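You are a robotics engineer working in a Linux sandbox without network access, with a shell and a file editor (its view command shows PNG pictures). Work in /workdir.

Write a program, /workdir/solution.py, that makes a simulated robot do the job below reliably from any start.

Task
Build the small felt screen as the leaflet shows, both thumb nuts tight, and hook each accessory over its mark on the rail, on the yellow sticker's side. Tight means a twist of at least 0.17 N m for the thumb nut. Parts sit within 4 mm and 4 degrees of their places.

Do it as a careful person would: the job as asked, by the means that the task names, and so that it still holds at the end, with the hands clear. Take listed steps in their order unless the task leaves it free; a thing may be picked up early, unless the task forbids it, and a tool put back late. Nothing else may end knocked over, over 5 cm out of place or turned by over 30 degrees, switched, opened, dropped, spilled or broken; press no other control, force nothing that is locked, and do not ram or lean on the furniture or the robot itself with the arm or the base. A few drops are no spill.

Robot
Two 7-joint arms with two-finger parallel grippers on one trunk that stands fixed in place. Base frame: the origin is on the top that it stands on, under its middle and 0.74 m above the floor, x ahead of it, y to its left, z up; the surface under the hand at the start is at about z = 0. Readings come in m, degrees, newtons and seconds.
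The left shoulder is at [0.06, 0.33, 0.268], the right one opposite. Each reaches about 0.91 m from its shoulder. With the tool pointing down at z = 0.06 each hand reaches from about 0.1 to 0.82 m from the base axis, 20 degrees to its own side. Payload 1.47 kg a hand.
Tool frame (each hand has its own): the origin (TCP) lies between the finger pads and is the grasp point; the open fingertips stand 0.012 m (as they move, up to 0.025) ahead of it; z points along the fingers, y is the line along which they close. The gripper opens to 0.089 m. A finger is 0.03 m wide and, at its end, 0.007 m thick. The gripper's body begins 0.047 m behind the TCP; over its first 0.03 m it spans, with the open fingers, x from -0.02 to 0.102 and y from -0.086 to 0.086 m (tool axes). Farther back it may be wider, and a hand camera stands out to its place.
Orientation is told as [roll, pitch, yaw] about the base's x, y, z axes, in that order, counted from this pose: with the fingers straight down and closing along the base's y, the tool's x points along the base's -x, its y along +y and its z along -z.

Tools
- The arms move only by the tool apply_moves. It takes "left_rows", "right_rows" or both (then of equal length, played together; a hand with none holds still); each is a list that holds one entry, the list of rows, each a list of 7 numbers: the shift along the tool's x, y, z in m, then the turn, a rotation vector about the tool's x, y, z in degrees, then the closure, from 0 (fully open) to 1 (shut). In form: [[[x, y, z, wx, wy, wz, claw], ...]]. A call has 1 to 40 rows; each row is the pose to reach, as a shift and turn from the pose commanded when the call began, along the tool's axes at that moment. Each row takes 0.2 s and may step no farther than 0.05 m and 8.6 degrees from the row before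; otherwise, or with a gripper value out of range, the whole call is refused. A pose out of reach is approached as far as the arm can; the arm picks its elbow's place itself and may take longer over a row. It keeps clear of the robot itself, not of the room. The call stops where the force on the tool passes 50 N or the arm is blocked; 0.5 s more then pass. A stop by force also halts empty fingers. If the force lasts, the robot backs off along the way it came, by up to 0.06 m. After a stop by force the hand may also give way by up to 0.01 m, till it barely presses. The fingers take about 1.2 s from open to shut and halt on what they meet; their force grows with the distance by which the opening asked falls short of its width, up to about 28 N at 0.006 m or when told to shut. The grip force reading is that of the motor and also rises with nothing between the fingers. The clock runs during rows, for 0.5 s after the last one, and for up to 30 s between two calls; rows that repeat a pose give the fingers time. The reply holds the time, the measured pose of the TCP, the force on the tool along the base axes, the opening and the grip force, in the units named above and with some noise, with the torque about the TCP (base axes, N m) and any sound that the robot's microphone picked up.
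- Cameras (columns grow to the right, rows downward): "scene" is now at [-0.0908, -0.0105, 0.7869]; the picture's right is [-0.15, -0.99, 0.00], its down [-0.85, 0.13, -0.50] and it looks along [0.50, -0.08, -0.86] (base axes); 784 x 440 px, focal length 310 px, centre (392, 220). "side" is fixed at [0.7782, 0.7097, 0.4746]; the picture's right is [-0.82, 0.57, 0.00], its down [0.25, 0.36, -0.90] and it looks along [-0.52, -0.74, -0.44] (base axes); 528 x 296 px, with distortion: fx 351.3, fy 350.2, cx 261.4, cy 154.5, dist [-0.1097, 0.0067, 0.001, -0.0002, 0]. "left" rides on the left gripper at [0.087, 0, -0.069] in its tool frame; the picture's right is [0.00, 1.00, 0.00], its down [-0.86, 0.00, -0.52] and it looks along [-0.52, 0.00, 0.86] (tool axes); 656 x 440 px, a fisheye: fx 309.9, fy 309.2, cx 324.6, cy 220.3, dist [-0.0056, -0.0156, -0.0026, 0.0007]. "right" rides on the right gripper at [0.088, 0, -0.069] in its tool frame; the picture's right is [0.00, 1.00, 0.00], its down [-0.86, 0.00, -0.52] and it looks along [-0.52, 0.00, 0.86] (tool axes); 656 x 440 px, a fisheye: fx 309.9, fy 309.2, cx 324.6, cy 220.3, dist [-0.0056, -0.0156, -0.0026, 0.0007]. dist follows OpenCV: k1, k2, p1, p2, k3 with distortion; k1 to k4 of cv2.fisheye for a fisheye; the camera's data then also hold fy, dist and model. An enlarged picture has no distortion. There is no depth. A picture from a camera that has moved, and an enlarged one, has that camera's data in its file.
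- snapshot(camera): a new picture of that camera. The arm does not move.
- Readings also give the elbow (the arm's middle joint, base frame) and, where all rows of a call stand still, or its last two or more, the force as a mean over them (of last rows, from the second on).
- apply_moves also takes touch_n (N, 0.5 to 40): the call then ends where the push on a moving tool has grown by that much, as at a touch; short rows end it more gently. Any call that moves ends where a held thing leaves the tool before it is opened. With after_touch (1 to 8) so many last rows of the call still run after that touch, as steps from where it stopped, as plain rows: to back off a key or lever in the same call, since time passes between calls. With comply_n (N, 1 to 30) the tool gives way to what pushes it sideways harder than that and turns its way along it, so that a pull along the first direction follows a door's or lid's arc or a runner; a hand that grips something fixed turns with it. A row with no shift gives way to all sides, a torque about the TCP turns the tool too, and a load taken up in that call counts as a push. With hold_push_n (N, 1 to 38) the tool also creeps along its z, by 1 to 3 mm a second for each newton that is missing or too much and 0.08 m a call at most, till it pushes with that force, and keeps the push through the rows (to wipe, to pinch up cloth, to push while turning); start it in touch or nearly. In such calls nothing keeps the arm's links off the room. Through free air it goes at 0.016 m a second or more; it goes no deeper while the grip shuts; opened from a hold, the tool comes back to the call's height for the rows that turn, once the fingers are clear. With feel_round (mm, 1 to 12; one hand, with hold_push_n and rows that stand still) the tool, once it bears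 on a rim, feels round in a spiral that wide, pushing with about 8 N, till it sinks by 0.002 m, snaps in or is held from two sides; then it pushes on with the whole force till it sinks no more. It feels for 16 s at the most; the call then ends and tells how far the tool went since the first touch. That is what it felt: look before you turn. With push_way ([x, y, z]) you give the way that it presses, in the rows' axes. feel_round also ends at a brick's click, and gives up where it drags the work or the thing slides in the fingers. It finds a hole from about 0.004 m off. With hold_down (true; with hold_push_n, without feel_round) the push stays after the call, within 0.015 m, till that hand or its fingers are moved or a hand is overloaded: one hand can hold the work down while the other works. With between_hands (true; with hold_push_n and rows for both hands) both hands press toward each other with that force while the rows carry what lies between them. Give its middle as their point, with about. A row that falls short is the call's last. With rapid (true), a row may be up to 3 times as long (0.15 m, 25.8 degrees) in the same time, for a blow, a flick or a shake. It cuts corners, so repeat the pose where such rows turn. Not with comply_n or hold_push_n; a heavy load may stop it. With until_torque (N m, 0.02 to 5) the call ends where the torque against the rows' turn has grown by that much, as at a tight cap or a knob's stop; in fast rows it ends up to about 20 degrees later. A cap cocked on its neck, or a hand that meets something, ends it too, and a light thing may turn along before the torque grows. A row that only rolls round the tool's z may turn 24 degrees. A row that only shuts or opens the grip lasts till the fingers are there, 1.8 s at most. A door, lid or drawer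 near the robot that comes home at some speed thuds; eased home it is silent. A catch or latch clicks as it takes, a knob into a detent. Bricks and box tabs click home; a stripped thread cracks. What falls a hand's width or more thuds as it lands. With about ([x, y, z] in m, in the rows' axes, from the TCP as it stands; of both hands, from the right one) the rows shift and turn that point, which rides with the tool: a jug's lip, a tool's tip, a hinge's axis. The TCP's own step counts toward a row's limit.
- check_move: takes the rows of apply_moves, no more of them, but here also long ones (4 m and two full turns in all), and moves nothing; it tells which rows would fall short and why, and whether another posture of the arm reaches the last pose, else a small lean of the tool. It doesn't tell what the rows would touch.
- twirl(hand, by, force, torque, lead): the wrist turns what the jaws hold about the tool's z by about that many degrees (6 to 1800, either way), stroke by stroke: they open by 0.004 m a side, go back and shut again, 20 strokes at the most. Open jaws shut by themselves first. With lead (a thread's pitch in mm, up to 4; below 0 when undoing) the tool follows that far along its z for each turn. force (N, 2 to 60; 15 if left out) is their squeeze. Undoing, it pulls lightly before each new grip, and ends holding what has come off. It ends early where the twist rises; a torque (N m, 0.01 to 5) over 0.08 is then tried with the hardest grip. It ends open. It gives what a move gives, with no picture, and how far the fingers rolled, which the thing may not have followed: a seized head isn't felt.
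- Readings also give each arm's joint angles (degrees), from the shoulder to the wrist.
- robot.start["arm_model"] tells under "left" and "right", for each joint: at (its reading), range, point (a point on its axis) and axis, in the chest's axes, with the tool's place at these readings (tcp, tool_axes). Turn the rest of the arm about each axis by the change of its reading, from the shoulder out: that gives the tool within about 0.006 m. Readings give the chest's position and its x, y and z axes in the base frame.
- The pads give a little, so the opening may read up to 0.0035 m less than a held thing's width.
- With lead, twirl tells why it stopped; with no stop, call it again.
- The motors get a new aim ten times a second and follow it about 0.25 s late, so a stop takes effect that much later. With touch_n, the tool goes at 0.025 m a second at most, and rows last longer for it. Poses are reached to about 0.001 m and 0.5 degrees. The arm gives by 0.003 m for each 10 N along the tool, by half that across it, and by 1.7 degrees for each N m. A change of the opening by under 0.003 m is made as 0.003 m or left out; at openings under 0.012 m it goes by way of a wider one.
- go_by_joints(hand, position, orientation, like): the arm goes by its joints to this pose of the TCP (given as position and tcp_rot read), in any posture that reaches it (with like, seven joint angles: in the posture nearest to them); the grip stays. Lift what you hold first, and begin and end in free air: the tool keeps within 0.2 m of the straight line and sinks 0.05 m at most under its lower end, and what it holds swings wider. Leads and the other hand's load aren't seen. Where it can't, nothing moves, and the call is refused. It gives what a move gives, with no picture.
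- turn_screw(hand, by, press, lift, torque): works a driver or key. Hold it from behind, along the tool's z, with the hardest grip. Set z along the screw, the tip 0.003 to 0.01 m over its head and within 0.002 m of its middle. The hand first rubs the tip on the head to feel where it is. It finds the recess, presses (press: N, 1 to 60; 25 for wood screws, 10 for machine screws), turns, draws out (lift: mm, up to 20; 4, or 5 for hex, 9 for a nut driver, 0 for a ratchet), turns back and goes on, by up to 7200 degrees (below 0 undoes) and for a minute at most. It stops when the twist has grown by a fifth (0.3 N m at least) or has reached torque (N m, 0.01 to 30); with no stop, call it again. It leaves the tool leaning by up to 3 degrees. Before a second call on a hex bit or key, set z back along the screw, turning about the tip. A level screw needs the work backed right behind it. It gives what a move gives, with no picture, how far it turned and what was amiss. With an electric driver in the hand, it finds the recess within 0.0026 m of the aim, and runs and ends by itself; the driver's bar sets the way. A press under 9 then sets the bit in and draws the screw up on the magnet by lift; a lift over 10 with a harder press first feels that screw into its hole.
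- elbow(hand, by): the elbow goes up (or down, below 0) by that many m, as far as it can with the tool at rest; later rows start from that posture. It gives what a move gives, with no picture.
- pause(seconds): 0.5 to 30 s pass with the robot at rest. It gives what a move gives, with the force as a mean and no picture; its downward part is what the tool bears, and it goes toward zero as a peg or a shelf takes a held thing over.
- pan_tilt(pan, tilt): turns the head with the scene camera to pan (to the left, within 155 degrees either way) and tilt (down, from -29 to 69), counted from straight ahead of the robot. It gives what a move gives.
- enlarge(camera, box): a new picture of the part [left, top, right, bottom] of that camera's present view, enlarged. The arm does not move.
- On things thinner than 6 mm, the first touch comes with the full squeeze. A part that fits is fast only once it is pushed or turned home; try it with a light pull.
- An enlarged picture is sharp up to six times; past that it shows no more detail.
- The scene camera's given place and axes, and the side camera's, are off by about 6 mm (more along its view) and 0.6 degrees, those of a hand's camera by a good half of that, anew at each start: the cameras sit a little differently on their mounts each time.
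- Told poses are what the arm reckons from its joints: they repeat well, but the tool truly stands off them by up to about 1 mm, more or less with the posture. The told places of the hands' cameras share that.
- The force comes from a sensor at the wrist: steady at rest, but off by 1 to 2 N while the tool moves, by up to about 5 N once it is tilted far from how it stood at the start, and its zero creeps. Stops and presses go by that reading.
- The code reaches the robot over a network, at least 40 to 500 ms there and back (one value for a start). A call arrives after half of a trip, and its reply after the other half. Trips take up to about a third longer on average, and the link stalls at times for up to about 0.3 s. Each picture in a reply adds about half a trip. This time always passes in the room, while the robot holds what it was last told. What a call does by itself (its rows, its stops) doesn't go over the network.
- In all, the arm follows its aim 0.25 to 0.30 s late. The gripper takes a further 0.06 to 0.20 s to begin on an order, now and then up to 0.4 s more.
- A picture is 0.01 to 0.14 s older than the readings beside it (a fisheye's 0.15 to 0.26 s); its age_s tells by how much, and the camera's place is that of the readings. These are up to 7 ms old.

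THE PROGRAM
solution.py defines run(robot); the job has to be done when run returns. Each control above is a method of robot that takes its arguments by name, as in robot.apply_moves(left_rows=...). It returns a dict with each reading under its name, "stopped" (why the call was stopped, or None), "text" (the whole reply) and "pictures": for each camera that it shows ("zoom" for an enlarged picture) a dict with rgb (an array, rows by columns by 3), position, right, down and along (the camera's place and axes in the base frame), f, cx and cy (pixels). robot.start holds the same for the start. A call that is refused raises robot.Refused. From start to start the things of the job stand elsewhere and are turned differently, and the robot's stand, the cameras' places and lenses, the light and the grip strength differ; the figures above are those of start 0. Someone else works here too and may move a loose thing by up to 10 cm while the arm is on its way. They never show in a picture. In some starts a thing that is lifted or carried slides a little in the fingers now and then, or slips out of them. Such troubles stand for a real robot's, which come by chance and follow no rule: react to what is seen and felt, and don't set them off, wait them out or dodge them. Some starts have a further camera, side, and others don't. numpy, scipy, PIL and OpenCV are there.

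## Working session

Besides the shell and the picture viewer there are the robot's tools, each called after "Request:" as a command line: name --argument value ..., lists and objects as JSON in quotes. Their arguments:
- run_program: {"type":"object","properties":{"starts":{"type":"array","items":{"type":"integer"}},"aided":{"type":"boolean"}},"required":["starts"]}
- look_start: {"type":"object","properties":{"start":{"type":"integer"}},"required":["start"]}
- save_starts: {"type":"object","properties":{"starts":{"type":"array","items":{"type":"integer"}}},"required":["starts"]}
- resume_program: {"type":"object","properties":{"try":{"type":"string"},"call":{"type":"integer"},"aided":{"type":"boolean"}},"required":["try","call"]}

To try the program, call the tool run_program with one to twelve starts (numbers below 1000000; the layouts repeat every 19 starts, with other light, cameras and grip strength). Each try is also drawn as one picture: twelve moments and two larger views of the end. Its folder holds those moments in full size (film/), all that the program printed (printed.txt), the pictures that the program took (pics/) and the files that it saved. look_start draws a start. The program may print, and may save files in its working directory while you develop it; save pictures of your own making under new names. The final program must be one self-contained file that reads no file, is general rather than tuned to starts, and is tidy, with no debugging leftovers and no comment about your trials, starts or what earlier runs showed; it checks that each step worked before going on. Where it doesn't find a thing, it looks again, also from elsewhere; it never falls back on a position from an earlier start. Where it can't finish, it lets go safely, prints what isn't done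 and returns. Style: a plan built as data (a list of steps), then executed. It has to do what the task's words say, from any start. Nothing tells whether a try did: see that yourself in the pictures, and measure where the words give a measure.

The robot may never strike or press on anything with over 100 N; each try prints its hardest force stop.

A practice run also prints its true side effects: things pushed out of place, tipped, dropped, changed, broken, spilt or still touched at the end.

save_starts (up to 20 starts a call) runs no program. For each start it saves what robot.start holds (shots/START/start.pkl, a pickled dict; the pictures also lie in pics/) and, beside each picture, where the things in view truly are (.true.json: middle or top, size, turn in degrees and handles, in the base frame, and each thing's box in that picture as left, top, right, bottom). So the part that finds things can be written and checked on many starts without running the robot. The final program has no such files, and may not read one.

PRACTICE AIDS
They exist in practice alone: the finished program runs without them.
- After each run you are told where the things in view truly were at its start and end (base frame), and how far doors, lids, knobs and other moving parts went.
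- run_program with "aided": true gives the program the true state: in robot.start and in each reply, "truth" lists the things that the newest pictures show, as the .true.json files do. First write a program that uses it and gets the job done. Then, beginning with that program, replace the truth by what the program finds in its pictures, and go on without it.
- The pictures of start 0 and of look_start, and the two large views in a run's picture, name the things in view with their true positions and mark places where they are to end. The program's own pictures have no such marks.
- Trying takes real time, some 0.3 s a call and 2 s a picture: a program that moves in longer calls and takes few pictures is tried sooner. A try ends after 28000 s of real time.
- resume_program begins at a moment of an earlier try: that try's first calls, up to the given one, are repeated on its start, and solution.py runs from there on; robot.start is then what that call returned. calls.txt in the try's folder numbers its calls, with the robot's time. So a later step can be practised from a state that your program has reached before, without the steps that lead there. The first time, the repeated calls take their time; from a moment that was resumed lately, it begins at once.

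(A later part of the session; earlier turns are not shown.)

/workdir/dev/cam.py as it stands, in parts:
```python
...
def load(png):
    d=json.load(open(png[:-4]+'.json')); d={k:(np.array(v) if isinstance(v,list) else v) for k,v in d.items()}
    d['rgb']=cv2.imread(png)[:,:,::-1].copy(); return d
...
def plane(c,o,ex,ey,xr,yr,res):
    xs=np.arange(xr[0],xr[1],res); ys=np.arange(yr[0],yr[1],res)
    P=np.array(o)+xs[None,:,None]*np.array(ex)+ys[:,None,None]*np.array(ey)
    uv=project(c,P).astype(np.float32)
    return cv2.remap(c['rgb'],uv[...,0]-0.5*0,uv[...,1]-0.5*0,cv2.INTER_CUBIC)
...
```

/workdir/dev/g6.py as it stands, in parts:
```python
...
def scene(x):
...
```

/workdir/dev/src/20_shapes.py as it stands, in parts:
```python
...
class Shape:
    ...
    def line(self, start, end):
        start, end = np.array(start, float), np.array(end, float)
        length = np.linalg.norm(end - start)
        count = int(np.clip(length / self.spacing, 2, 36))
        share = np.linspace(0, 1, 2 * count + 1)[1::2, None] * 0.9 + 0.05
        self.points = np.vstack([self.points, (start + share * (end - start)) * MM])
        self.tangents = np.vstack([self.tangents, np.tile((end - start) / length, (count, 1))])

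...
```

```bash
cd /workdir; cat dev/src/30_vision.py dev/build.py dev/debug.py dev/base0.py dev/cam.py dev/mont.py
```

```text
# ---------------------------------------------------------------- pictures and model matching

HUES = {"red": (0, 16), "wood": (32, 14), "yellow": (47, 16), "green": (140, 30),
        "blue": (212, 18), "purple": (266, 22)}


def ramp(values, low, high):
    return np.clip((values - low) / (high - low), 0, 1)


class Picture:
    """One picture with its camera; covers lists (shape, pose) of what may stand in the view."""

    def __init__(self, data, eye, covers=()):
        self.rgb = np.asarray(data["rgb"], np.float32)
        self.size = np.array(self.rgb.shape[1::-1])
        self.eye = eye
        self.covers = list(covers)
        self.focal = np.array([data["f"], data.get("fy", data["f"])], float)
        self.centre = np.array([data["cx"], data["cy"]], float) - 0.5
        self.fisheye = np.array(data["dist"]) if data.get("model") == "fisheye" else None
        self.white = self.table_colour()
        self.tones = cv2.GaussianBlur(100 * np.sqrt(self.rgb / self.white + 0.02), (0, 0), 0.9)
        self.tints = {}

    def table_colour(self):
        pixels = self.rgb[::4, ::4].reshape(-1, 3) + 1
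        level = pixels.mean(1)
        light = pixels[level >= 0.72 * np.percentile(level, 90)]
        return np.median(light, axis=0)

    def project(self, points):
        local = (points - self.eye[:3, 3]) @ self.eye[:3, :3]
        if self.fisheye is None:
            return local[..., :2] / np.maximum(local[..., 2:], 1e-3) * self.focal + self.centre
        radius = lengths(local[..., :2]) + 1e-12
        angle = np.arctan2(radius, local[..., 2])
        bent = angle * np.polyval([*self.fisheye[::-1], 1], angle ** 2)
        return local[..., :2] * (bent / radius)[..., None] * self.focal + self.centre

    def inside(self, pixels, margin=0.0):
        return ((pixels > margin) & (pixels < self.size - 1 - margin)).all(-1)

    def shows(self, points, margin=2.0):
        """Which points lie in the picture with nothing known in front of them."""
        shown = self.inside(self.project(points), margin)
        for shape, pose in self.covers:
            back = inverse(pose)
            shown &= ~shape.hides(carry(back, points), carry(back, self.eye[:3, 3]), 0.8 * MM)
        return shown

    @staticmethod
    def sample(image, pixels):
        pixels = np.clip(pixels, -9, 9999).astype(np.float32)
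        return cv2.remap(image, pixels[..., 0], pixels[..., 1], cv2.INTER_LINEAR)

    def tint(self, colour):
        """How well each pixel goes with the colour, from 0 to 1."""
        if colour not in self.tints:
            balanced = cv2.GaussianBlur((self.rgb / self.white).astype(np.float32), (0, 0), 1.0)
            hue, strength, level = cv2.split(cv2.cvtColor(balanced, cv2.COLOR_RGB2HSV))
            plain = ramp(strength * np.minimum(level / 0.3, 1), 0.4, 0.25)
            if colour in HUES:
                middle, width = HUES[colour]
                least = {"yellow": 0.45, "wood": 0.2}.get(colour, 0.22)
                match = ramp(np.abs(wrap(hue - middle)), 1.5 * width, 0.8 * width)
                match *= ramp(strength, least, least + 0.12) * ramp(level, 0.08, 0.16)
            else:
                match = plain * {"dark": ramp(level, 0.68, 0.52), "bright": ramp(level, 0.8, 1.05),
                                 "grey": ramp(level, 0.9, 0.72) * ramp(level, 0.1, 0.2),
                                 "plain": ramp(level, 0.2, 0.35)}[colour]
            self.tints[colour] = match.astype(np.float32)
        return self.tints[colour]

    def match_edges(self, shape, pose, reach):
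        """Looks for the shape's edges within reach of where the pose puts them.

        Gives for each edge point in view its place, how far the picture's edge lies off (m),
        how that distance changes as the point moves, and how distinct the edge is (0 for none).
        """
        points, tangents = shape.edges_from(carry(inverse(pose), self.eye[:3, 3]))
        points, tangents = carry(pose, points), tangents @ pose[:3, :3].T
        shown = self.shows(points, 5)
        points, tangents = points[shown], tangents[shown]
        if not len(points):
            return points, np.zeros(0), points, np.zeros(0)
        pixels = self.project(points)
        slopes = np.stack([self.project(points + step) - pixels for step in np.eye(3) * 1e-5], -1) / 1e-5
        along = np.einsum("nij,nj->ni", slopes, tangents)
        along /= lengths(along)[:, None] + 1e-9
        normal = along[:, ::-1] * (1, -1)
        levers = np.einsum("ni,nij->nj", normal, slopes)
        scale = lengths(levers)
        width = max(reach * np.median(scale), 1.5)
        steps = np.arange(-np.ceil(width) - 2, np.ceil(width) + 2.1, 0.5)
        line = pixels[:, None] + steps[:, None] * normal[:, None]
        profile = np.mean([self.sample(self.tones, line + k * along[:, None]) for k in (-3, -1.5, 0, 1.5, 3)], 0)
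        change, steps = lengths(profile[:, 2:] - profile[:, :-2]), steps[1:-1]
        before, here, after = change[:, :-2], change[:, 1:-1], change[:, 2:]
        steps = steps[1:-1]
        peaks = (here >= before) & (here > after) & (np.abs(steps) <= width) & self.inside(line[:, 2:-2], 2)
        rating = peaks * np.sqrt(here) * np.exp(-0.7 * (steps / width) ** 2)
        best = np.arange(len(points)), rating.argmax(1)
        bend = np.minimum(before[best] - 2 * here[best] + after[best], -1e-6)
        offset = steps[best[1]] + 0.25 * np.clip((before[best] - after[best]) / bend, -2, 2)
        noise = max(np.percentile(change, 30), 0.25)
        distinct = ramp(here[best], 2 * noise, 6 * noise + 1.5) * peaks[best]
        return points, offset / scale, levers / scale[:, None], distinct

    def pixel_size(self, place):
        return np.linalg.norm(place - self.eye[:3, 3]) / self.focal[0]

    def agreement(self, shape, pose):
        """The share of the edges in view that the picture confirms, the same for the colours, and
        the share of the edges that is in view."""
        slack = max(0.5 * MM, 0.8 * self.pixel_size(pose[:3, 3]))
        points, offset, _, distinct = self.match_edges(shape, pose, 2.5 * slack)
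        if len(points) < 8:
            return 0.0, 0.0, 0.0
        matches = []
        for colour, spots in shape.colours.items():
            spots = carry(pose, spots)
            spots = spots[self.shows(spots)]
            if len(spots):
                matches.append(self.sample(self.tint(colour), self.project(spots)[None]).mean())
        in_view = len(points) / len(shape.edges_from(carry(inverse(pose), self.eye[:3, 3]))[0])
        return np.mean(ramp(distinct, 0, 0.5) * (np.abs(offset) < slack)), np.mean(matches or [1.0]), in_view


def edge_equations(picture, shape, pose, reach):
    """Edge points with weighted offsets and levers; points far off or faint count for little."""
    points, offset, levers, distinct = picture.match_edges(shape, pose, reach)
    spread = max(0.3 * reach, 0.15 * MM, 0.3 * picture.pixel_size(pose[:3, 3]))
    weight = np.sqrt(distinct / (1 + (offset / spread) ** 2) * min(1, 60 / max(len(points), 1))) / spread
    return points, offset * weight, levers * weight[:, None]


def moment_rows(points, levers, pose):
    """How the offsets change with a small shift and turn of a body, in the axes of its pose."""
    return np.c_[levers @ pose[:3, :3], np.cross(points - pose[:3, 3], levers) @ pose[:3, :3]]


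def narrowing(reach):
    """Search widths from reach down to half a millimetre, each used twice."""
    count = max(2, int(np.log(reach / (0.5 * MM)) / np.log(1.6)) + 1)
    return np.repeat(np.geomspace(reach, 0.5 * MM, count), 2)


def fit(pictures, shape, guess, doubt, reach, pivot=None):
    """The pose near the guess at which the shape's edges lie on those of the pictures.

    doubt tells how far the guess may be off, in mm along and degrees about the axes of the pivot,
    which are the base's axes at the shape's origin unless given.
    """
    pivot = frame(*guess[:3, 3]) if pivot is None else pivot
    inner = inverse(pivot) @ guess
    stiffness = np.diag(1 / np.r_[np.array(doubt[:3]) * MM, np.radians(doubt[3:])])
    moved = pivot
    for width in narrowing(reach):
        rows, wanted = [stiffness], [-stiffness @ as_vector(inverse(pivot) @ moved)]
        for picture in pictures:
            points, offset, levers = edge_equations(picture, shape, moved @ inner, width)
            rows.append(moment_rows(points, levers, moved))
            wanted.append(offset)
        moved = moved @ nudge(np.linalg.lstsq(np.vstack(rows), np.concatenate(wanted), rcond=None)[0])
    return moved @ inner


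def fit_mount(pictures, shape, pose):
    """Finds how a hand's camera sits off its told place, from views of one thing on the table.

    Each view may also be shifted a little by itself, as the arm's readings are not exact.
    Gives the camera's correction and the thing's pose.
    """
    count = len(pictures)
    doubt = np.r_[[4 * MM] * 3, [0.006] * 3, 0.02, 0.02, 1e-5, 1e-5, 1e-5, 0.1, [0.35 * MM] * 3 * count]
    state, told = np.zeros(len(doubt)), [picture.eye for picture in pictures]
    upright = frame(*pose[:3, 3])
    for width in np.r_[narrowing(7 * MM), 0.0]:
        place = upright @ nudge(state[6:12])
        placed = place @ inverse(upright) @ pose
        rows, wanted = [np.diag(1 / doubt)], [-state / doubt]
        for index, picture in enumerate(pictures):
            own = slice(12 + 3 * index, 15 + 3 * index)
            picture.eye = shifted(told[index] @ nudge(state[:6]), state[own])
            points, offset, levers = edge_equations(picture, shape, placed, max(width, 0.5 * MM))
            block = np.zeros((len(points), len(doubt)))
            block[:, :6] = -moment_rows(points, levers, picture.eye)
            block[:, 6:12] = moment_rows(points, levers, place)
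            block[:, own] = -levers
            rows.append(block)
            wanted.append(offset)
        state += np.linalg.lstsq(np.vstack(rows) * doubt, np.concatenate(wanted), rcond=None)[0] * doubt
    return nudge(state[:6]), placed


import glob,sys,re
final='--final' in sys.argv
extra=[a for a in sys.argv[1:] if not a.startswith('--')]
src=''.join(open(f).read() for f in sorted(glob.glob('/workdir/dev/src/*.py')))
if final: src=''.join(l for l in src.splitlines(True) if not l.rstrip().endswith('#D'))
else: src+='\n\n'+open('/workdir/dev/debug.py').read()
open('/workdir/dev/lib.py','w').write(src)
for e in extra: src+='\n\n'+open(e).read()
if '--lib' not in sys.argv: open('/workdir/solution.py','w').write(src)
compile(src,'solution.py','exec'); print(len(src.splitlines()),'lines')
DEBUG = {"n": 0, "robot": None, "pics": True}
def overlay(picture, items, gamma=0.7):
    im = (255 * np.clip(picture.rgb / picture.white.mean() * 0.7, 0, 1) ** gamma).astype(np.uint8)[:, :, ::-1].copy()
    for k, (shape, pose) in enumerate(items):
        pts, off, lev, dis = picture.match_edges(shape, pose, 1.2 * MM)
        slack = max(0.5 * MM, 0.8 * picture.pixel_size(pose[:3, 3]))
        for u, o, d in zip(picture.project(pts), off, dis):
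            cv2.circle(im, (int(u[0] * 16), int(u[1] * 16)), 14, (0, 200, 0) if abs(o) < slack and d > .25 else (0, 0, 255), -1, cv2.LINE_AA, 4)
    return im
def dump(tag, picture, *items):
    DEBUG["n"] += 1
    if DEBUG["pics"]:
        cv2.imwrite("dbg_%03d_%s.jpg" % (DEBUG["n"], tag.replace(" ", "_")), overlay(picture, items), [1, 88])
def show(pose):
    e = Rotation.from_matrix(pose[:3, :3]).as_euler("xyz", degrees=True)
    return "(%.1f %.1f %.1f | %.2f %.2f %.2f)" % (*(pose[:3, 3] * 1e3), *e)
def log(*a):
    print(*[(np.round(x, 2) if isinstance(x, (np.ndarray, float, np.floating, tuple)) else x) for x in a])
import numpy as np, cv2, pickle, json
from scipy.spatial.transform import Rotation as Rot
R0=np.diag([-1.,1.,-1.])
def rmat(rpy): return Rot.from_euler('xyz',rpy,degrees=True).as_matrix()@R0
def rpy_of(R): return Rot.from_matrix(R@R0).as_euler('xyz',degrees=True)
class Arm:
    def __init__(s,robot,side):
        s.r=robot; s.side=side
        s.p=np.array(robot.start[side+'_position'],float); s.R=rmat(robot.start[side+'_tcp_rot']); s.c=0.0; s.last=robot.start
    def sync(s,rep):
        s.p=np.array(rep[s.side+'_position'],float); s.R=rmat(rep[s.side+'_tcp_rot'])
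    def move(s,p=None,R=None,c=None,step=0.04,astep=8,hold=0,**kw):
        p=s.p if p is None else np.array(p,float); R=s.R if R is None else R; c=s.c if c is None else c
        rv=Rot.from_matrix(s.R.T@R).as_rotvec(degrees=True); d=s.R.T@(p-s.p)
        n=max(1,int(np.ceil(max(np.linalg.norm(d)/step,np.linalg.norm(rv)/astep))))
        rows=[[*(d*k/n),*(rv*k/n),c] for k in range(1,n+1)]
        rows+=[rows[-1]]*hold
        rep=s.r.apply_moves(**{s.side+'_rows':[[list(map(float,r)) for r in rows]]},**kw)
        s.c=c; s.last=rep
        if rep['stopped']: s.sync(rep); print('STOP',rep['stopped'])
        else: s.p=p; s.R=R
        return rep
def project(c,P):
    P=np.asarray(P,float); q=(P-c['position'])@np.array([c['right'],c['down'],c['along']]).T
    x,y,z=q[...,0],q[...,1],q[...,2]
    fy=c.get('fy',c['f'])
    if c.get('model')=='fisheye':
        r=np.hypot(x,y)+1e-12; th=np.arctan2(r,z); k=c['dist']; t2=th*th
        td=th*(1+t2*(k[0]+t2*(k[1]+t2*(k[2]+t2*k[3]))))
        u,v=x/r*td,y/r*td
    else:
        u,v=x/z,y/z
    return np.stack([c['f']*u+c['cx'],fy*v+c['cy']],-1)
def view(a,tgt,yaw,pitch,dist,half,off=20):
    R=Rot.from_euler('z',yaw,degrees=True).as_matrix()@rmat([0,pitch,0])
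    d=R@np.array([-np.sin(np.radians(off)),0,np.cos(np.radians(off))])
    cam=np.array(tgt)-d*dist
    p=cam-R@np.array([0.088,0,-0.069])
    a.move(p,R,hold=2)
    c=a.r.snapshot(camera=a.side)['pictures'][a.side]
    u,v=project(c,tgt); h=half/dist*310
    a.r.enlarge(camera=a.side,box=[int(u-h),int(max(0,v-h)),int(u+h),int(v+h)])
    print(tgt,yaw,pitch,np.round(p,3),a.last[a.side+'_position'],a.last[a.side+'_joint angles'])
import numpy as np, cv2, json, glob, pickle
def load(png):
    d=json.load(open(png[:-4]+'.json')); d={k:(np.array(v) if isinstance(v,list) else v) for k,v in d.items()}
    d['rgb']=cv2.imread(png)[:,:,::-1].copy(); return d
def project(c,P):
    P=np.asarray(P,float); q=(P-c['position'])@np.array([c['right'],c['down'],c['along']]).T
    x,y,z=q[...,0],q[...,1],q[...,2]
    fy=c.get('fy',c['f'])
    if c.get('model')=='fisheye':
        r=np.hypot(x,y)+1e-12; th=np.arctan2(r,z); k=c['dist']; t2=th*th
        td=th*(1+t2*(k[0]+t2*(k[1]+t2*(k[2]+t2*k[3]))))
        u,v=x/r*td,y/r*td
    else:
        u,v=x/z,y/z
        if c.get('model')=='radial':
            k=c['dist']; r2=u*u+v*v; s=1+k[0]*r2+k[1]*r2*r2
            u,v=u*s,v*s
    return np.stack([c['f']*u+c['cx'],fy*v+c['cy']],-1)
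def plane(c,o,ex,ey,xr,yr,res):
    xs=np.arange(xr[0],xr[1],res); ys=np.arange(yr[0],yr[1],res)
    P=np.array(o)+xs[None,:,None]*np.array(ex)+ys[:,None,None]*np.array(ey)
    uv=project(c,P).astype(np.float32)
    return cv2.remap(c['rgb'],uv[...,0]-0.5*0,uv[...,1]-0.5*0,cv2.INTER_CUBIC)
def truth(s):
    T={}
    for f in glob.glob(f'/workdir/shots/{s%19}/pics/*.true.json'):
        for t in json.load(open(f))['things']: T[(t['name'],tuple(t['centre']))]=t
    return list(T.values())
import cv2,numpy as np,glob,sys
pat,a,b,cols,size=sys.argv[1],int(sys.argv[2]),int(sys.argv[3]),int(sys.argv[4]),int(sys.argv[5])
g=float(sys.argv[6]) if len(sys.argv)>6 else 1
f=sorted(glob.glob(pat))[a:b]
ims=[]
for x in f:
    im=cv2.imread(x); im=cv2.resize(im,(size,int(size*im.shape[0]/im.shape[1])),interpolation=cv2.INTER_AREA if size<im.shape[1] else cv2.INTER_CUBIC)
    im=(255*(im/255.)**g).astype(np.uint8)
    cv2.putText(im,x.split('/')[-1][:-4],(3,14),0,0.5,(0,255,255),1); ims.append(im)
h=max(i.shape[0] for i in ims); ims=[np.pad(i,((0,h-i.shape[0]),(0,0),(0,0))) for i in ims]
while len(ims)%cols: ims.append(ims[0]*0)
cv2.imwrite('/workdir/dev/t.png',np.vstack([np.hstack(ims[i:i+cols]) for i in range(0,len(ims),cols)]))
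```

View /workdir/start0/pics/000_scene.png

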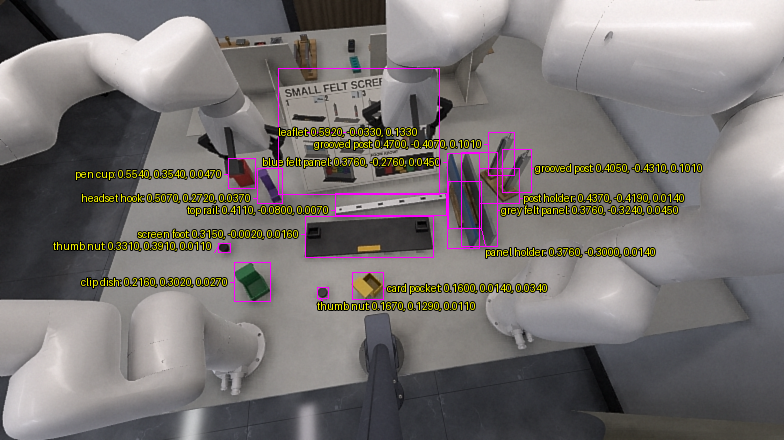

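```bash
cd /workdir; cat dev/list2.py; python3 dev/list2.py; python3 -c "
import pickle
s=pickle.load(open('shots/0/start.pkl','rb'))
import json
print(s.keys())
print(s['arm_model'])
print(json.load(open('shots/0/pics/000_scene.true.json'))) if 0 else 0
"; ls shots/0/pics
```

```text
import json,glob,pickle
for s in range(19):
    T={}
    for f in glob.glob(f'shots/{s}/pics/*.true.json'):
        for t in json.load(open(f))['things']:
            T[(t['name'],tuple(t['centre']))]=t
    st=pickle.load(open(f'shots/{s}/start.pkl','rb'))
    ab={'screen foot':'foot','grooved post':'post','grey felt panel':'grey','blue felt panel':'blue','top rail':'rail','pen cup':'cup','card pocket':'pock','clip dish':'dish','headset hook':'hook','thumb nut':'nut','leaflet':'leaf'}
    print(s,'side' in st['pictures'],' '.join(f"{ab.get(t['name'],t['name'])}({t['centre'][0]:.2f},{t['centre'][1]:.2f},{t['yaw']:.0f})" for k,t in sorted(T.items()) if 'holder' not in t['name']))
    S={(t['name'],tuple(t['size'])) for t in T.values()}
    if s==0: S0=S
    elif S-S0: print('  new',S-S0)
0 True blue(0.38,-0.28,0) pock(0.16,0.01,38) dish(0.22,0.30,-62) grey(0.38,-0.32,0) post(0.41,-0.43,-70) post(0.47,-0.41,-70) hook(0.51,0.27,-69) leaf(0.59,-0.03,-88) cup(0.55,0.35,100) foot(0.32,-0.00,-94) nut(0.17,0.13,93) nut(0.33,0.39,13) rail(0.41,-0.08,-89)
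1 True blue(0.64,-0.41,57) pock(0.45,-0.08,155) dish(0.16,-0.14,177) grey(0.68,-0.44,57) post(0.64,-0.65,-23) post(0.66,-0.59,-23) hook(0.29,-0.07,-116) leaf(0.62,-0.04,-47) cup(0.28,0.09,64) foot(0.33,-0.38,-91) nut(0.17,0.02,33) nut(0.34,0.03,49) rail(0.51,-0.24,-46)
2 True blue(0.66,-0.32,41) pock(0.17,-0.29,41) dish(0.12,0.04,55) grey(0.69,-0.35,41) post(0.60,-0.54,-63) post(0.67,-0.51,-63) hook(0.17,0.18,128) leaf(0.63,0.01,-47) cup(0.29,0.09,113) foot(0.40,-0.20,-45) nut(0.16,-0.07,-84) nut(0.51,-0.09,-130) rail(0.35,-0.40,-17)
3 True blue(0.31,-0.25,-1) pock(0.53,0.37,-173) dish(0.40,0.39,157) grey(0.30,-0.29,-1) post(0.36,-0.45,-59) post(0.42,-0.41,-59) hook(0.51,0.02,11) leaf(0.64,-0.01,-88) cup(0.40,0.19,-36) foot(0.28,-0.03,-94) nut(0.14,0.10,-179) nut(0.14,0.29,39) rail(0.43,-0.04,-91)
4 True blue(0.47,-0.28,16) pock(0.13,0.20,-174) dish(0.43,0.41,-7) grey(0.48,-0.33,16) post(0.36,-0.42,-103) post(0.43,-0.44,-103) hook(0.47,0.22,-149) leaf(0.65,0.08,-90) cup(0.31,0.29,118) foot(0.21,-0.04,119) nut(0.45,-0.05,105) nut(0.50,0.05,127) rail(0.39,0.04,-93)
5 True blue(0.41,-0.32,-6) pock(0.56,0.29,-99) dish(0.11,0.08,132) grey(0.41,-0.37,-6) post(0.27,-0.44,-99) post(0.34,-0.45,-99) hook(0.34,0.34,-16) leaf(0.62,0.01,-106) cup(0.44,0.31,146) foot(0.35,-0.04,-93) nut(0.25,0.20,-163) nut(0.37,0.26,54) rail(0.43,-0.05,-90)
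6 True blue(0.40,-0.28,0) pock(0.48,0.36,53) dish(0.25,0.27,-118) grey(0.40,-0.32,0) post(0.26,-0.44,-61) post(0.32,-0.40,-61) hook(0.45,0.16,175) leaf(0.66,-0.01,-89) cup(0.29,0.38,19) foot(0.23,-0.07,-99) nut(0.36,0.41,74) nut(0.43,0.07,-122) rail(0.43,-0.10,-127)
7 True blue(0.47,-0.29,-3) pock(0.31,0.28,-137) dish(0.32,0.19,73) grey(0.46,-0.34,-3) post(0.25,-0.40,-105) post(0.32,-0.42,-105) hook(0.58,0.30,98) leaf(0.64,-0.04,-89) cup(0.43,0.18,127) foot(0.27,-0.05,61) nut(0.40,0.29,83) nut(0.50,0.09,-137) rail(0.45,-0.06,-90)
8 True blue(0.42,-0.18,1) pock(0.38,0.08,-48) dish(0.24,0.39,-31) grey(0.42,-0.23,1) post(0.20,-0.30,-122) post(0.26,-0.34,-122) hook(0.36,0.23,62) leaf(0.67,0.09,-92) cup(0.34,0.34,-148) foot(0.19,0.04,-99) nut(0.33,0.44,35) nut(0.49,0.40,89) rail(0.52,0.09,90)
9 True blue(0.40,-0.29,-10) pock(0.27,0.27,-33) dish(0.18,0.38,-3) grey(0.39,-0.33,-10) post(0.35,-0.44,-114) post(0.42,-0.47,-114) hook(0.42,0.19,-166) leaf(0.67,0.00,-88) cup(0.51,0.34,125) foot(0.24,-0.06,-120) nut(0.12,0.19,-63) nut(0.23,0.17,-177) rail(0.47,-0.06,-108)
10 True blue(0.40,-0.28,0) pock(0.18,0.16,110) dish(0.45,0.20,-55) grey(0.40,-0.33,0) post(0.18,-0.39,-115) post(0.25,-0.42,-115) hook(0.46,0.06,-13) leaf(0.66,0.00,-89) cup(0.32,0.19,147) foot(0.18,-0.07,-77) nut(0.21,0.40,-89) nut(0.47,-0.07,-25) rail(0.38,-0.04,-96)
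11 True blue(0.48,-0.29,22) pock(0.34,0.22,137) dish(0.52,0.29,-123) grey(0.50,-0.34,22) post(0.23,-0.45,-56) post(0.28,-0.41,-56) hook(0.23,-0.10,-123) leaf(0.66,0.01,-89) cup(0.21,0.35,-88) foot(0.37,-0.04,-91) nut(0.09,0.13,-158) nut(0.33,0.30,-59) rail(0.50,0.05,81)
12 True blue(0.36,-0.22,-2) pock(0.39,0.22,70) dish(0.34,0.33,123) grey(0.36,-0.27,-2) post(0.43,-0.37,-114) post(0.49,-0.40,-114) hook(0.50,0.34,-12) leaf(0.67,-0.06,-92) cup(0.28,0.23,-44) foot(0.18,-0.01,-97) nut(0.20,0.23,-122) nut(0.48,0.09,69) rail(0.37,-0.01,-92)
13 True blue(0.34,-0.26,0) pock(0.44,-0.02,168) dish(0.21,0.24,39) grey(0.34,-0.30,0) post(0.37,-0.41,-111) post(0.44,-0.43,-111) hook(0.22,0.38,-147) leaf(0.65,0.00,-90) cup(0.33,0.33,-125) foot(0.32,-0.04,97) nut(0.33,0.25,150) nut(0.43,0.25,-155) rail(0.15,-0.01,78)
14 True blue(0.31,-0.41,-12) pock(0.47,0.30,88) dish(0.37,0.26,66) grey(0.30,-0.46,-12) post(0.23,-0.54,-95) post(0.30,-0.55,-95) hook(0.30,0.14,-34) leaf(0.64,0.00,-86) cup(0.18,0.29,136) foot(0.31,-0.11,-94) nut(0.17,0.20,-97) nut(0.18,-0.04,47) rail(0.46,-0.13,-76)
15 True blue(0.45,-0.48,-4) pock(0.49,-0.07,-42) dish(0.09,-0.15,128) grey(0.45,-0.53,-4) post(0.24,-0.64,-107) post(0.31,-0.66,-107) hook(0.15,0.06,-135) leaf(0.67,-0.23,-90) cup(0.42,0.03,-171) foot(0.30,-0.21,-86) nut(0.33,0.01,118) nut(0.40,-0.04,14) rail(0.42,-0.26,-90)
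16 True blue(0.32,-0.21,8) pock(0.25,0.33,-58) dish(0.43,0.35,-70) grey(0.33,-0.26,8) post(0.39,-0.39,-58) post(0.45,-0.35,-58) hook(0.57,0.34,-17) leaf(0.58,0.01,-89) cup(0.41,0.48,-101) foot(0.32,0.02,-88) nut(0.15,-0.04,75) nut(0.22,-0.10,-126) rail(0.41,0.09,-89)
17 True blue(0.30,-0.19,13) pock(0.22,0.03,175) dish(0.17,0.44,176) grey(0.31,-0.24,13) post(0.30,-0.35,-83) post(0.37,-0.34,-83) hook(0.51,0.19,-17) leaf(0.66,0.07,-91) cup(0.40,0.36,-116) foot(0.32,0.04,-88) nut(0.13,0.13,121) nut(0.42,0.50,-5) rail(0.43,0.03,-94)
18 True blue(0.38,-0.32,-1) pock(0.18,0.23,-76) dish(0.47,0.17,120) grey(0.38,-0.36,-1) post(0.19,-0.48,-83) post(0.26,-0.48,-83) hook(0.27,0.20,-148) leaf(0.66,-0.01,-92) cup(0.40,0.29,-12) foot(0.34,-0.09,-96) nut(0.48,0.07,-116) nut(0.51,-0.09,-23) rail(0.20,-0.07,-98)
dict_keys(['stopped', 'text', 't', 'left_position', 'left_tcp_rot', 'left_force', 'left_torque', 'left_width', 'left_grasp_force', 'left_joint angles', 'left_elbow', 'right_position', 'right_tcp_rot', 'right_force', 'right_torque', 'right_width', 'right_grasp_force', 'right_joint angles', 'right_elbow', 'chest position', 'chest axes', 'head pan, tilt', 'pictures', 'arm_model'])
{'left': {'at': [76.92, -35.53, -48.48, 131.76, -26.74, 75.26, -138.32], 'range': [[-175.0, 175.0], [-116.0, 118.0], [-175.0, 175.0], [-3.0, 181.0], [-175.0, 175.0], [-95.0, 178.0], [-175.0, 175.0]], 'point': [[0.06, 0.33, 0.0], [0.06, 0.33, 0.0], [0.0215, 0.4959, 0.2385], [0.0662, 0.4772, 0.2587], [0.35, 0.2714, 0.2384], [0.35, 0.2714, 0.2384], [0.4068, 0.2209, 0.1414]], 'axis': [[0.0, 0.0, -1.0], [0.9741, 0.2263, 0.0], [0.1315, -0.5661, -0.8138], [0.5078, 0.7435, -0.4351], [-0.7226, 0.6426, 0.2547], [0.6645, 0.7473, 0.0], [0.0002, -0.0002, 1.0]], 'slides': [False, False, False, False, False, False, False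], 'tcp': [0.4068, 0.221, -0.0084], 'tool_axes': [[-1.0, -0.0006, 0.0002], [-0.0006, 1.0, 0.0002], [-0.0002, 0.0002, -1.0]]}, 'right': {'at': [49.45, -18.49, -12.29, 121.07, -4.0, 77.07, -141.3], 'range': [[-175.0, 175.0], [-116.0, 118.0], [-175.0, 175.0], [-3.0, 181.0], [-175.0, 175.0], [-95.0, 178.0], [-175.0, 175.0]], 'point': [[0.06, -0.33, 0.0], [0.06, -0.33, 0.0], [-0.0004, -0.4006, 0.2779], [0.0397, -0.3709, 0.2942], [0.3172, -0.1557, 0.2928], [0.3172, -0.1557, 0.2928], [0.3766, -0.1083, 0.1958]], 'axis': [[0.0, 0.0, 1.0], [-0.7598, 0.6501, 0.0], [-0.2061, -0.2409, 0.9484], [-0.6112, 0.7886, 0.0675], [0.761, 0.6089, -0.224], [-0.6249, 0.7807, -0.0005], [0.0001, -0.0005, -1.0]], 'slides': [False, False, False, False, False, False, False], 'tcp': [0.3766, -0.1083, 0.046], 'tool_axes': [[-1.0, 0.0005, -0.0001], [0.0005, 1.0, -0.0005], [0.0001, -0.0005, -1.0]]}}
000_left.json
000_left.png
000_left.true.json
000_right.json
000_right.png
000_right.true.json
000_scene.json
000_scene.png
000_scene.true.json
000_side.json
000_side.png
000_side.true.json
```

```bash
cd /workdir; python3 -c "
import json,glob
f=glob.glob('shots/0/pics/*scene.true.json')[0]
d=json.load(open(f))
print(d.keys())
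for t in d['things']: print(t)
"; cat solution.py | tail -30; ls runs/004_start0/pics | head -50
```

```text
dict_keys(['time_s', 'things'])
{'name': 'screen foot', 'centre': [0.315, -0.002, 0.016], 'size': [0.35, 0.105, 0.032], 'yaw': -94.0, 'tilt': 0, 'foot_top_z': [0.0, 0.032], 'box': [305, 216, 433, 257]}
{'name': 'grooved post', 'centre': [0.405, -0.431, 0.101], 'size': [0.026, 0.02, 0.178], 'yaw': -70.0, 'tilt': 0, 'foot_top_z': [0.012, 0.19], 'box': [502, 149, 531, 192]}
{'name': 'grooved post', 'centre': [0.47, -0.407, 0.101], 'size': [0.026, 0.02, 0.178], 'yaw': -70.0, 'tilt': 0, 'foot_top_z': [0.012, 0.19], 'box': [488, 132, 514, 175]}
{'name': 'grey felt panel', 'centre': [0.376, -0.324, 0.045], 'size': [0.284, 0.009, 0.066], 'yaw': 0.0, 'tilt': 0, 'foot_top_z': [0.012, 0.078], 'box': [461, 152, 497, 246]}
{'name': 'blue felt panel', 'centre': [0.376, -0.276, 0.045], 'size': [0.284, 0.009, 0.066], 'yaw': 0.0, 'tilt': 0, 'foot_top_z': [0.012, 0.078], 'box': [447, 153, 479, 248]}
{'name': 'top rail', 'centre': [0.411, -0.08, 0.007], 'size': [0.33, 0.02, 0.014], 'yaw': -89.0, 'tilt': 0, 'foot_top_z': [0.0, 0.014], 'box': [335, 193, 446, 215]}
{'name': 'pen cup', 'centre': [0.554, 0.354, 0.047], 'size': [0.046, 0.068, 0.093], 'yaw': 100.0, 'tilt': 0, 'foot_top_z': [0.0, 0.093], 'box': [228, 158, 255, 188]}
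{'name': 'card pocket', 'centre': [0.16, 0.014, 0.034], 'size': [0.05, 0.058, 0.068], 'yaw': 38.0, 'tilt': 0, 'foot_top_z': [0.0, 0.068], 'box': [352, 272, 383, 299]}
{'name': 'clip dish', 'centre': [0.216, 0.302, 0.027], 'size': [0.048, 0.074, 0.053], 'yaw': -62.0, 'tilt': 0, 'foot_top_z': [0.0, 0.053], 'box': [234, 262, 270, 301]}
{'name': 'headset hook', 'centre': [0.507, 0.272, 0.037], 'size': [0.026, 0.075, 0.073], 'yaw': -69.0, 'tilt': 0, 'foot_top_z': [0.0, 0.073], 'box': [257, 168, 282, 203]}
{'name': 'thumb nut', 'centre': [0.167, 0.129, 0.011], 'size': [0.025, 0.025, 0.022], 'yaw': 93.0, 'tilt': 0, 'foot_top_z': [0.0, 0.022], 'box': [317, 287, 328, 298]}
{'name': 'thumb nut', 'centre': [0.331, 0.391, 0.011], 'size': [0.025, 0.025, 0.022], 'yaw': 13.0, 'tilt': 0, 'foot_top_z': [0.0, 0.022], 'box': [218, 243, 230, 252]}
{'name': 'leaflet', 'centre': [0.592, -0.033, 0.133], 'size': [0.42, 0.193, 0.265], 'yaw': -88.0, 'tilt': 0, 'foot_top_z': [0.0, 0.265], 'box': [278, 68, 439, 194]}
{'name': 'panel holder', 'centre': [0.376, -0.3, 0.014], 'size': [0.08, 0.14, 0.028], 'yaw': -90.0, 'tilt': 0, 'foot_top_z': [0.0, 0.028], 'box': [448, 181, 481, 228]}
{'name': 'post holder', 'centre': [0.437, -0.419, 0.014], 'size': [0.06, 0.12, 0.028], 'yaw': -70.0, 'tilt': 0, 'foot_top_z': [0.0, 0.028], 'box': [479, 168, 519, 203]}
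        r=np.hypot(x,y)+1e-12; th=np.arctan2(r,z); k=c['dist']; t2=th*th
        td=th*(1+t2*(k[0]+t2*(k[1]+t2*(k[2]+t2*k[3]))))
        u,v=x/r*td,y/r*td
    else:
        u,v=x/z,y/z
    return np.stack([c['f']*u+c['cx'],fy*v+c['cy']],-1)
def view(a,tgt,yaw,pitch,dist,half,off=20):
    R=Rot.from_euler('z',yaw,degrees=True).as_matrix()@rmat([0,pitch,0])
    d=R@np.array([-np.sin(np.radians(off)),0,np.cos(np.radians(off))])
    cam=np.array(tgt)-d*dist
    p=cam-R@np.array([0.088,0,-0.069])
    a.move(p,R,hold=2)
    c=a.r.snapshot(camera=a.side)['pictures'][a.side]
    u,v=project(c,tgt); h=half/dist*310
    a.r.enlarge(camera=a.side,box=[int(u-h),int(max(0,v-h)),int(u+h),int(v+h)])
    print(tgt,yaw,pitch,np.round(p,3),a.last[a.side+'_position'],a.last[a.side+'_joint angles'])
def run(robot):
    L=Arm(robot,'left'); R=Arm(robot,'right')
    rep=robot.go_by_joints(hand='right',position=[.33,-.15,.2],orientation=[0,0,-90],like=[35,-20,0,140,0,60,-55])
    R.p=np.array([.33,-.15,.2]); R.R=rmat([0,0,-90])
    def st(tag,rep): print(tag,rep['t'],np.round((rep['right_position']-R.p)*1e3,1),rep['right_tcp_rot'],rep['right_force'])
    st('gj',rep)
    for k in range(2): st('pause',robot.pause(seconds=1))
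    for k in range(2): st('hold',R.move(hold=1))
    for k in range(8): st('x+.2',R.move(R.p+[.0002,0,0],hold=1))
    for k in range(8): st('x-.2',R.move(R.p+[-.0002,0,0],hold=1))
    for k in range(8): st('z-2',R.move(R.p+[0,0,-.002],hold=1))
    for k in range(5): st('z+2',R.move(R.p+[0,0,.002],hold=1))
    for k in range(3):
        c=robot.snapshot(camera='right')['pictures']['right']; print(c['position'],c['along'],c['right'])
000_left.json
000_left.png
000_right.json
000_right.png
000_scene.json
000_scene.png
000_side.json
000_side.png
003_right.json
003_right.png
004_zoom.json
004_zoom.png
007_right.json
007_right.png
008_zoom.json
008_zoom.png
010_right.json
010_right.png
011_zoom.json
011_zoom.png
015_right.json
015_right.png
016_zoom.json
016_zoom.png
019_right.json
019_right.png
020_zoom.json
020_zoom.png
022_right.json
022_right.png
023_zoom.json
023_zoom.png
027_right.json
027_right.png
028_zoom.json
028_zoom.png
032_right.json
032_right.png
033_zoom.json
033_zoom.png
037_right.json
037_right.png
038_zoom.json
038_zoom.png
040_left.json
040_left.png
041_zoom.json
041_zoom.png
043_left.json
043_left.png
```

```bash
cd /workdir; cat shots/0/pics/000_right.json; echo; cat runs/004_start0/pics/004_zoom.json; echo; cat runs/004_start0/pics/003_right.json; echo; cat runs/005_start0/pics/114_zoom.json; python3 - <<'E'
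import sys; sys.path.insert(0,'dev')
from cam import *
import numpy as np
for s in (0,1,5):
    c=load(f'shots/{s}/pics/000_scene.png')
    print(c['position'])
    im=plane(c,(0,0,0),(0,-1,0),(-1,0,0),(-1.1,1.3),(-1.2,0.3),0.003)
    for y in np.arange(-1,1.3,.2): cv2.line(im,(int((y+1.1)/.003),0),(int((y+1.1)/.003),999),(255,255,0) if abs(y)<.01 else (0,255,255),1)
    for x in np.arange(-1.2,.3,.2): cv2.line(im,(0,int((x+1.2)/.003)),(999,int((x+1.2)/.003)),(255,255,0) if abs(x)<.01 else (0,255,255),1)
    cv2.imwrite(f'dev/p{s}.png',im[:,:,::-1])
cv2.imwrite('dev/t.png',np.hstack([cv2.imread('dev/p0.png'),cv2.imread('dev/p1.png')]))
E
```

```text
{"position": [0.2903, -0.1085, 0.3826], "right": [0.0003, 1.0, 0.0002], "down": [0.8557, -0.0003, 0.5175], "along": [0.5175, -0.0, -0.8557], "f": 309.9, "cx": 324.6, "cy": 220.3, "fy": 309.2, "dist": [-0.0056, -0.0156, -0.0026, 0.0007], "model": "fisheye", "age_s": 0.22}
{"position": [0.2937, -0.1525, 0.2074], "right": [0.0002, 1.0, 0.0002], "down": [0.8556, -0.0002, 0.5176], "along": [0.5176, 0.0, -0.8556], "f": 1262.5, "cx": 325.9, "cy": 871.3, "age_s": 0.233}
{"position": [0.2938, -0.1525, 0.2074], "right": [0.0002, 1.0, 0.0001], "down": [0.8556, -0.0002, 0.5176], "along": [0.5176, -0.0001, -0.8556], "f": 309.9, "cx": 324.6, "cy": 220.3, "fy": 309.2, "dist": [-0.0056, -0.0156, -0.0026, 0.0007], "model": "fisheye", "age_s": 0.227}
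{"position": [-0.0908, -0.0105, 0.7869], "right": [-0.1492, -0.9888, 0.0], "down": [-0.8536, 0.1288, -0.5048], "along": [0.4991, -0.0753, -0.8633], "f": 593.2, "cx": 395.8, "cy": 229.6, "age_s": 0.04}[-0.0908 -0.0105  0.7869]
[-0.0907 -0.0172  0.7883]
[-0.0935 -0.004   0.7837]
```

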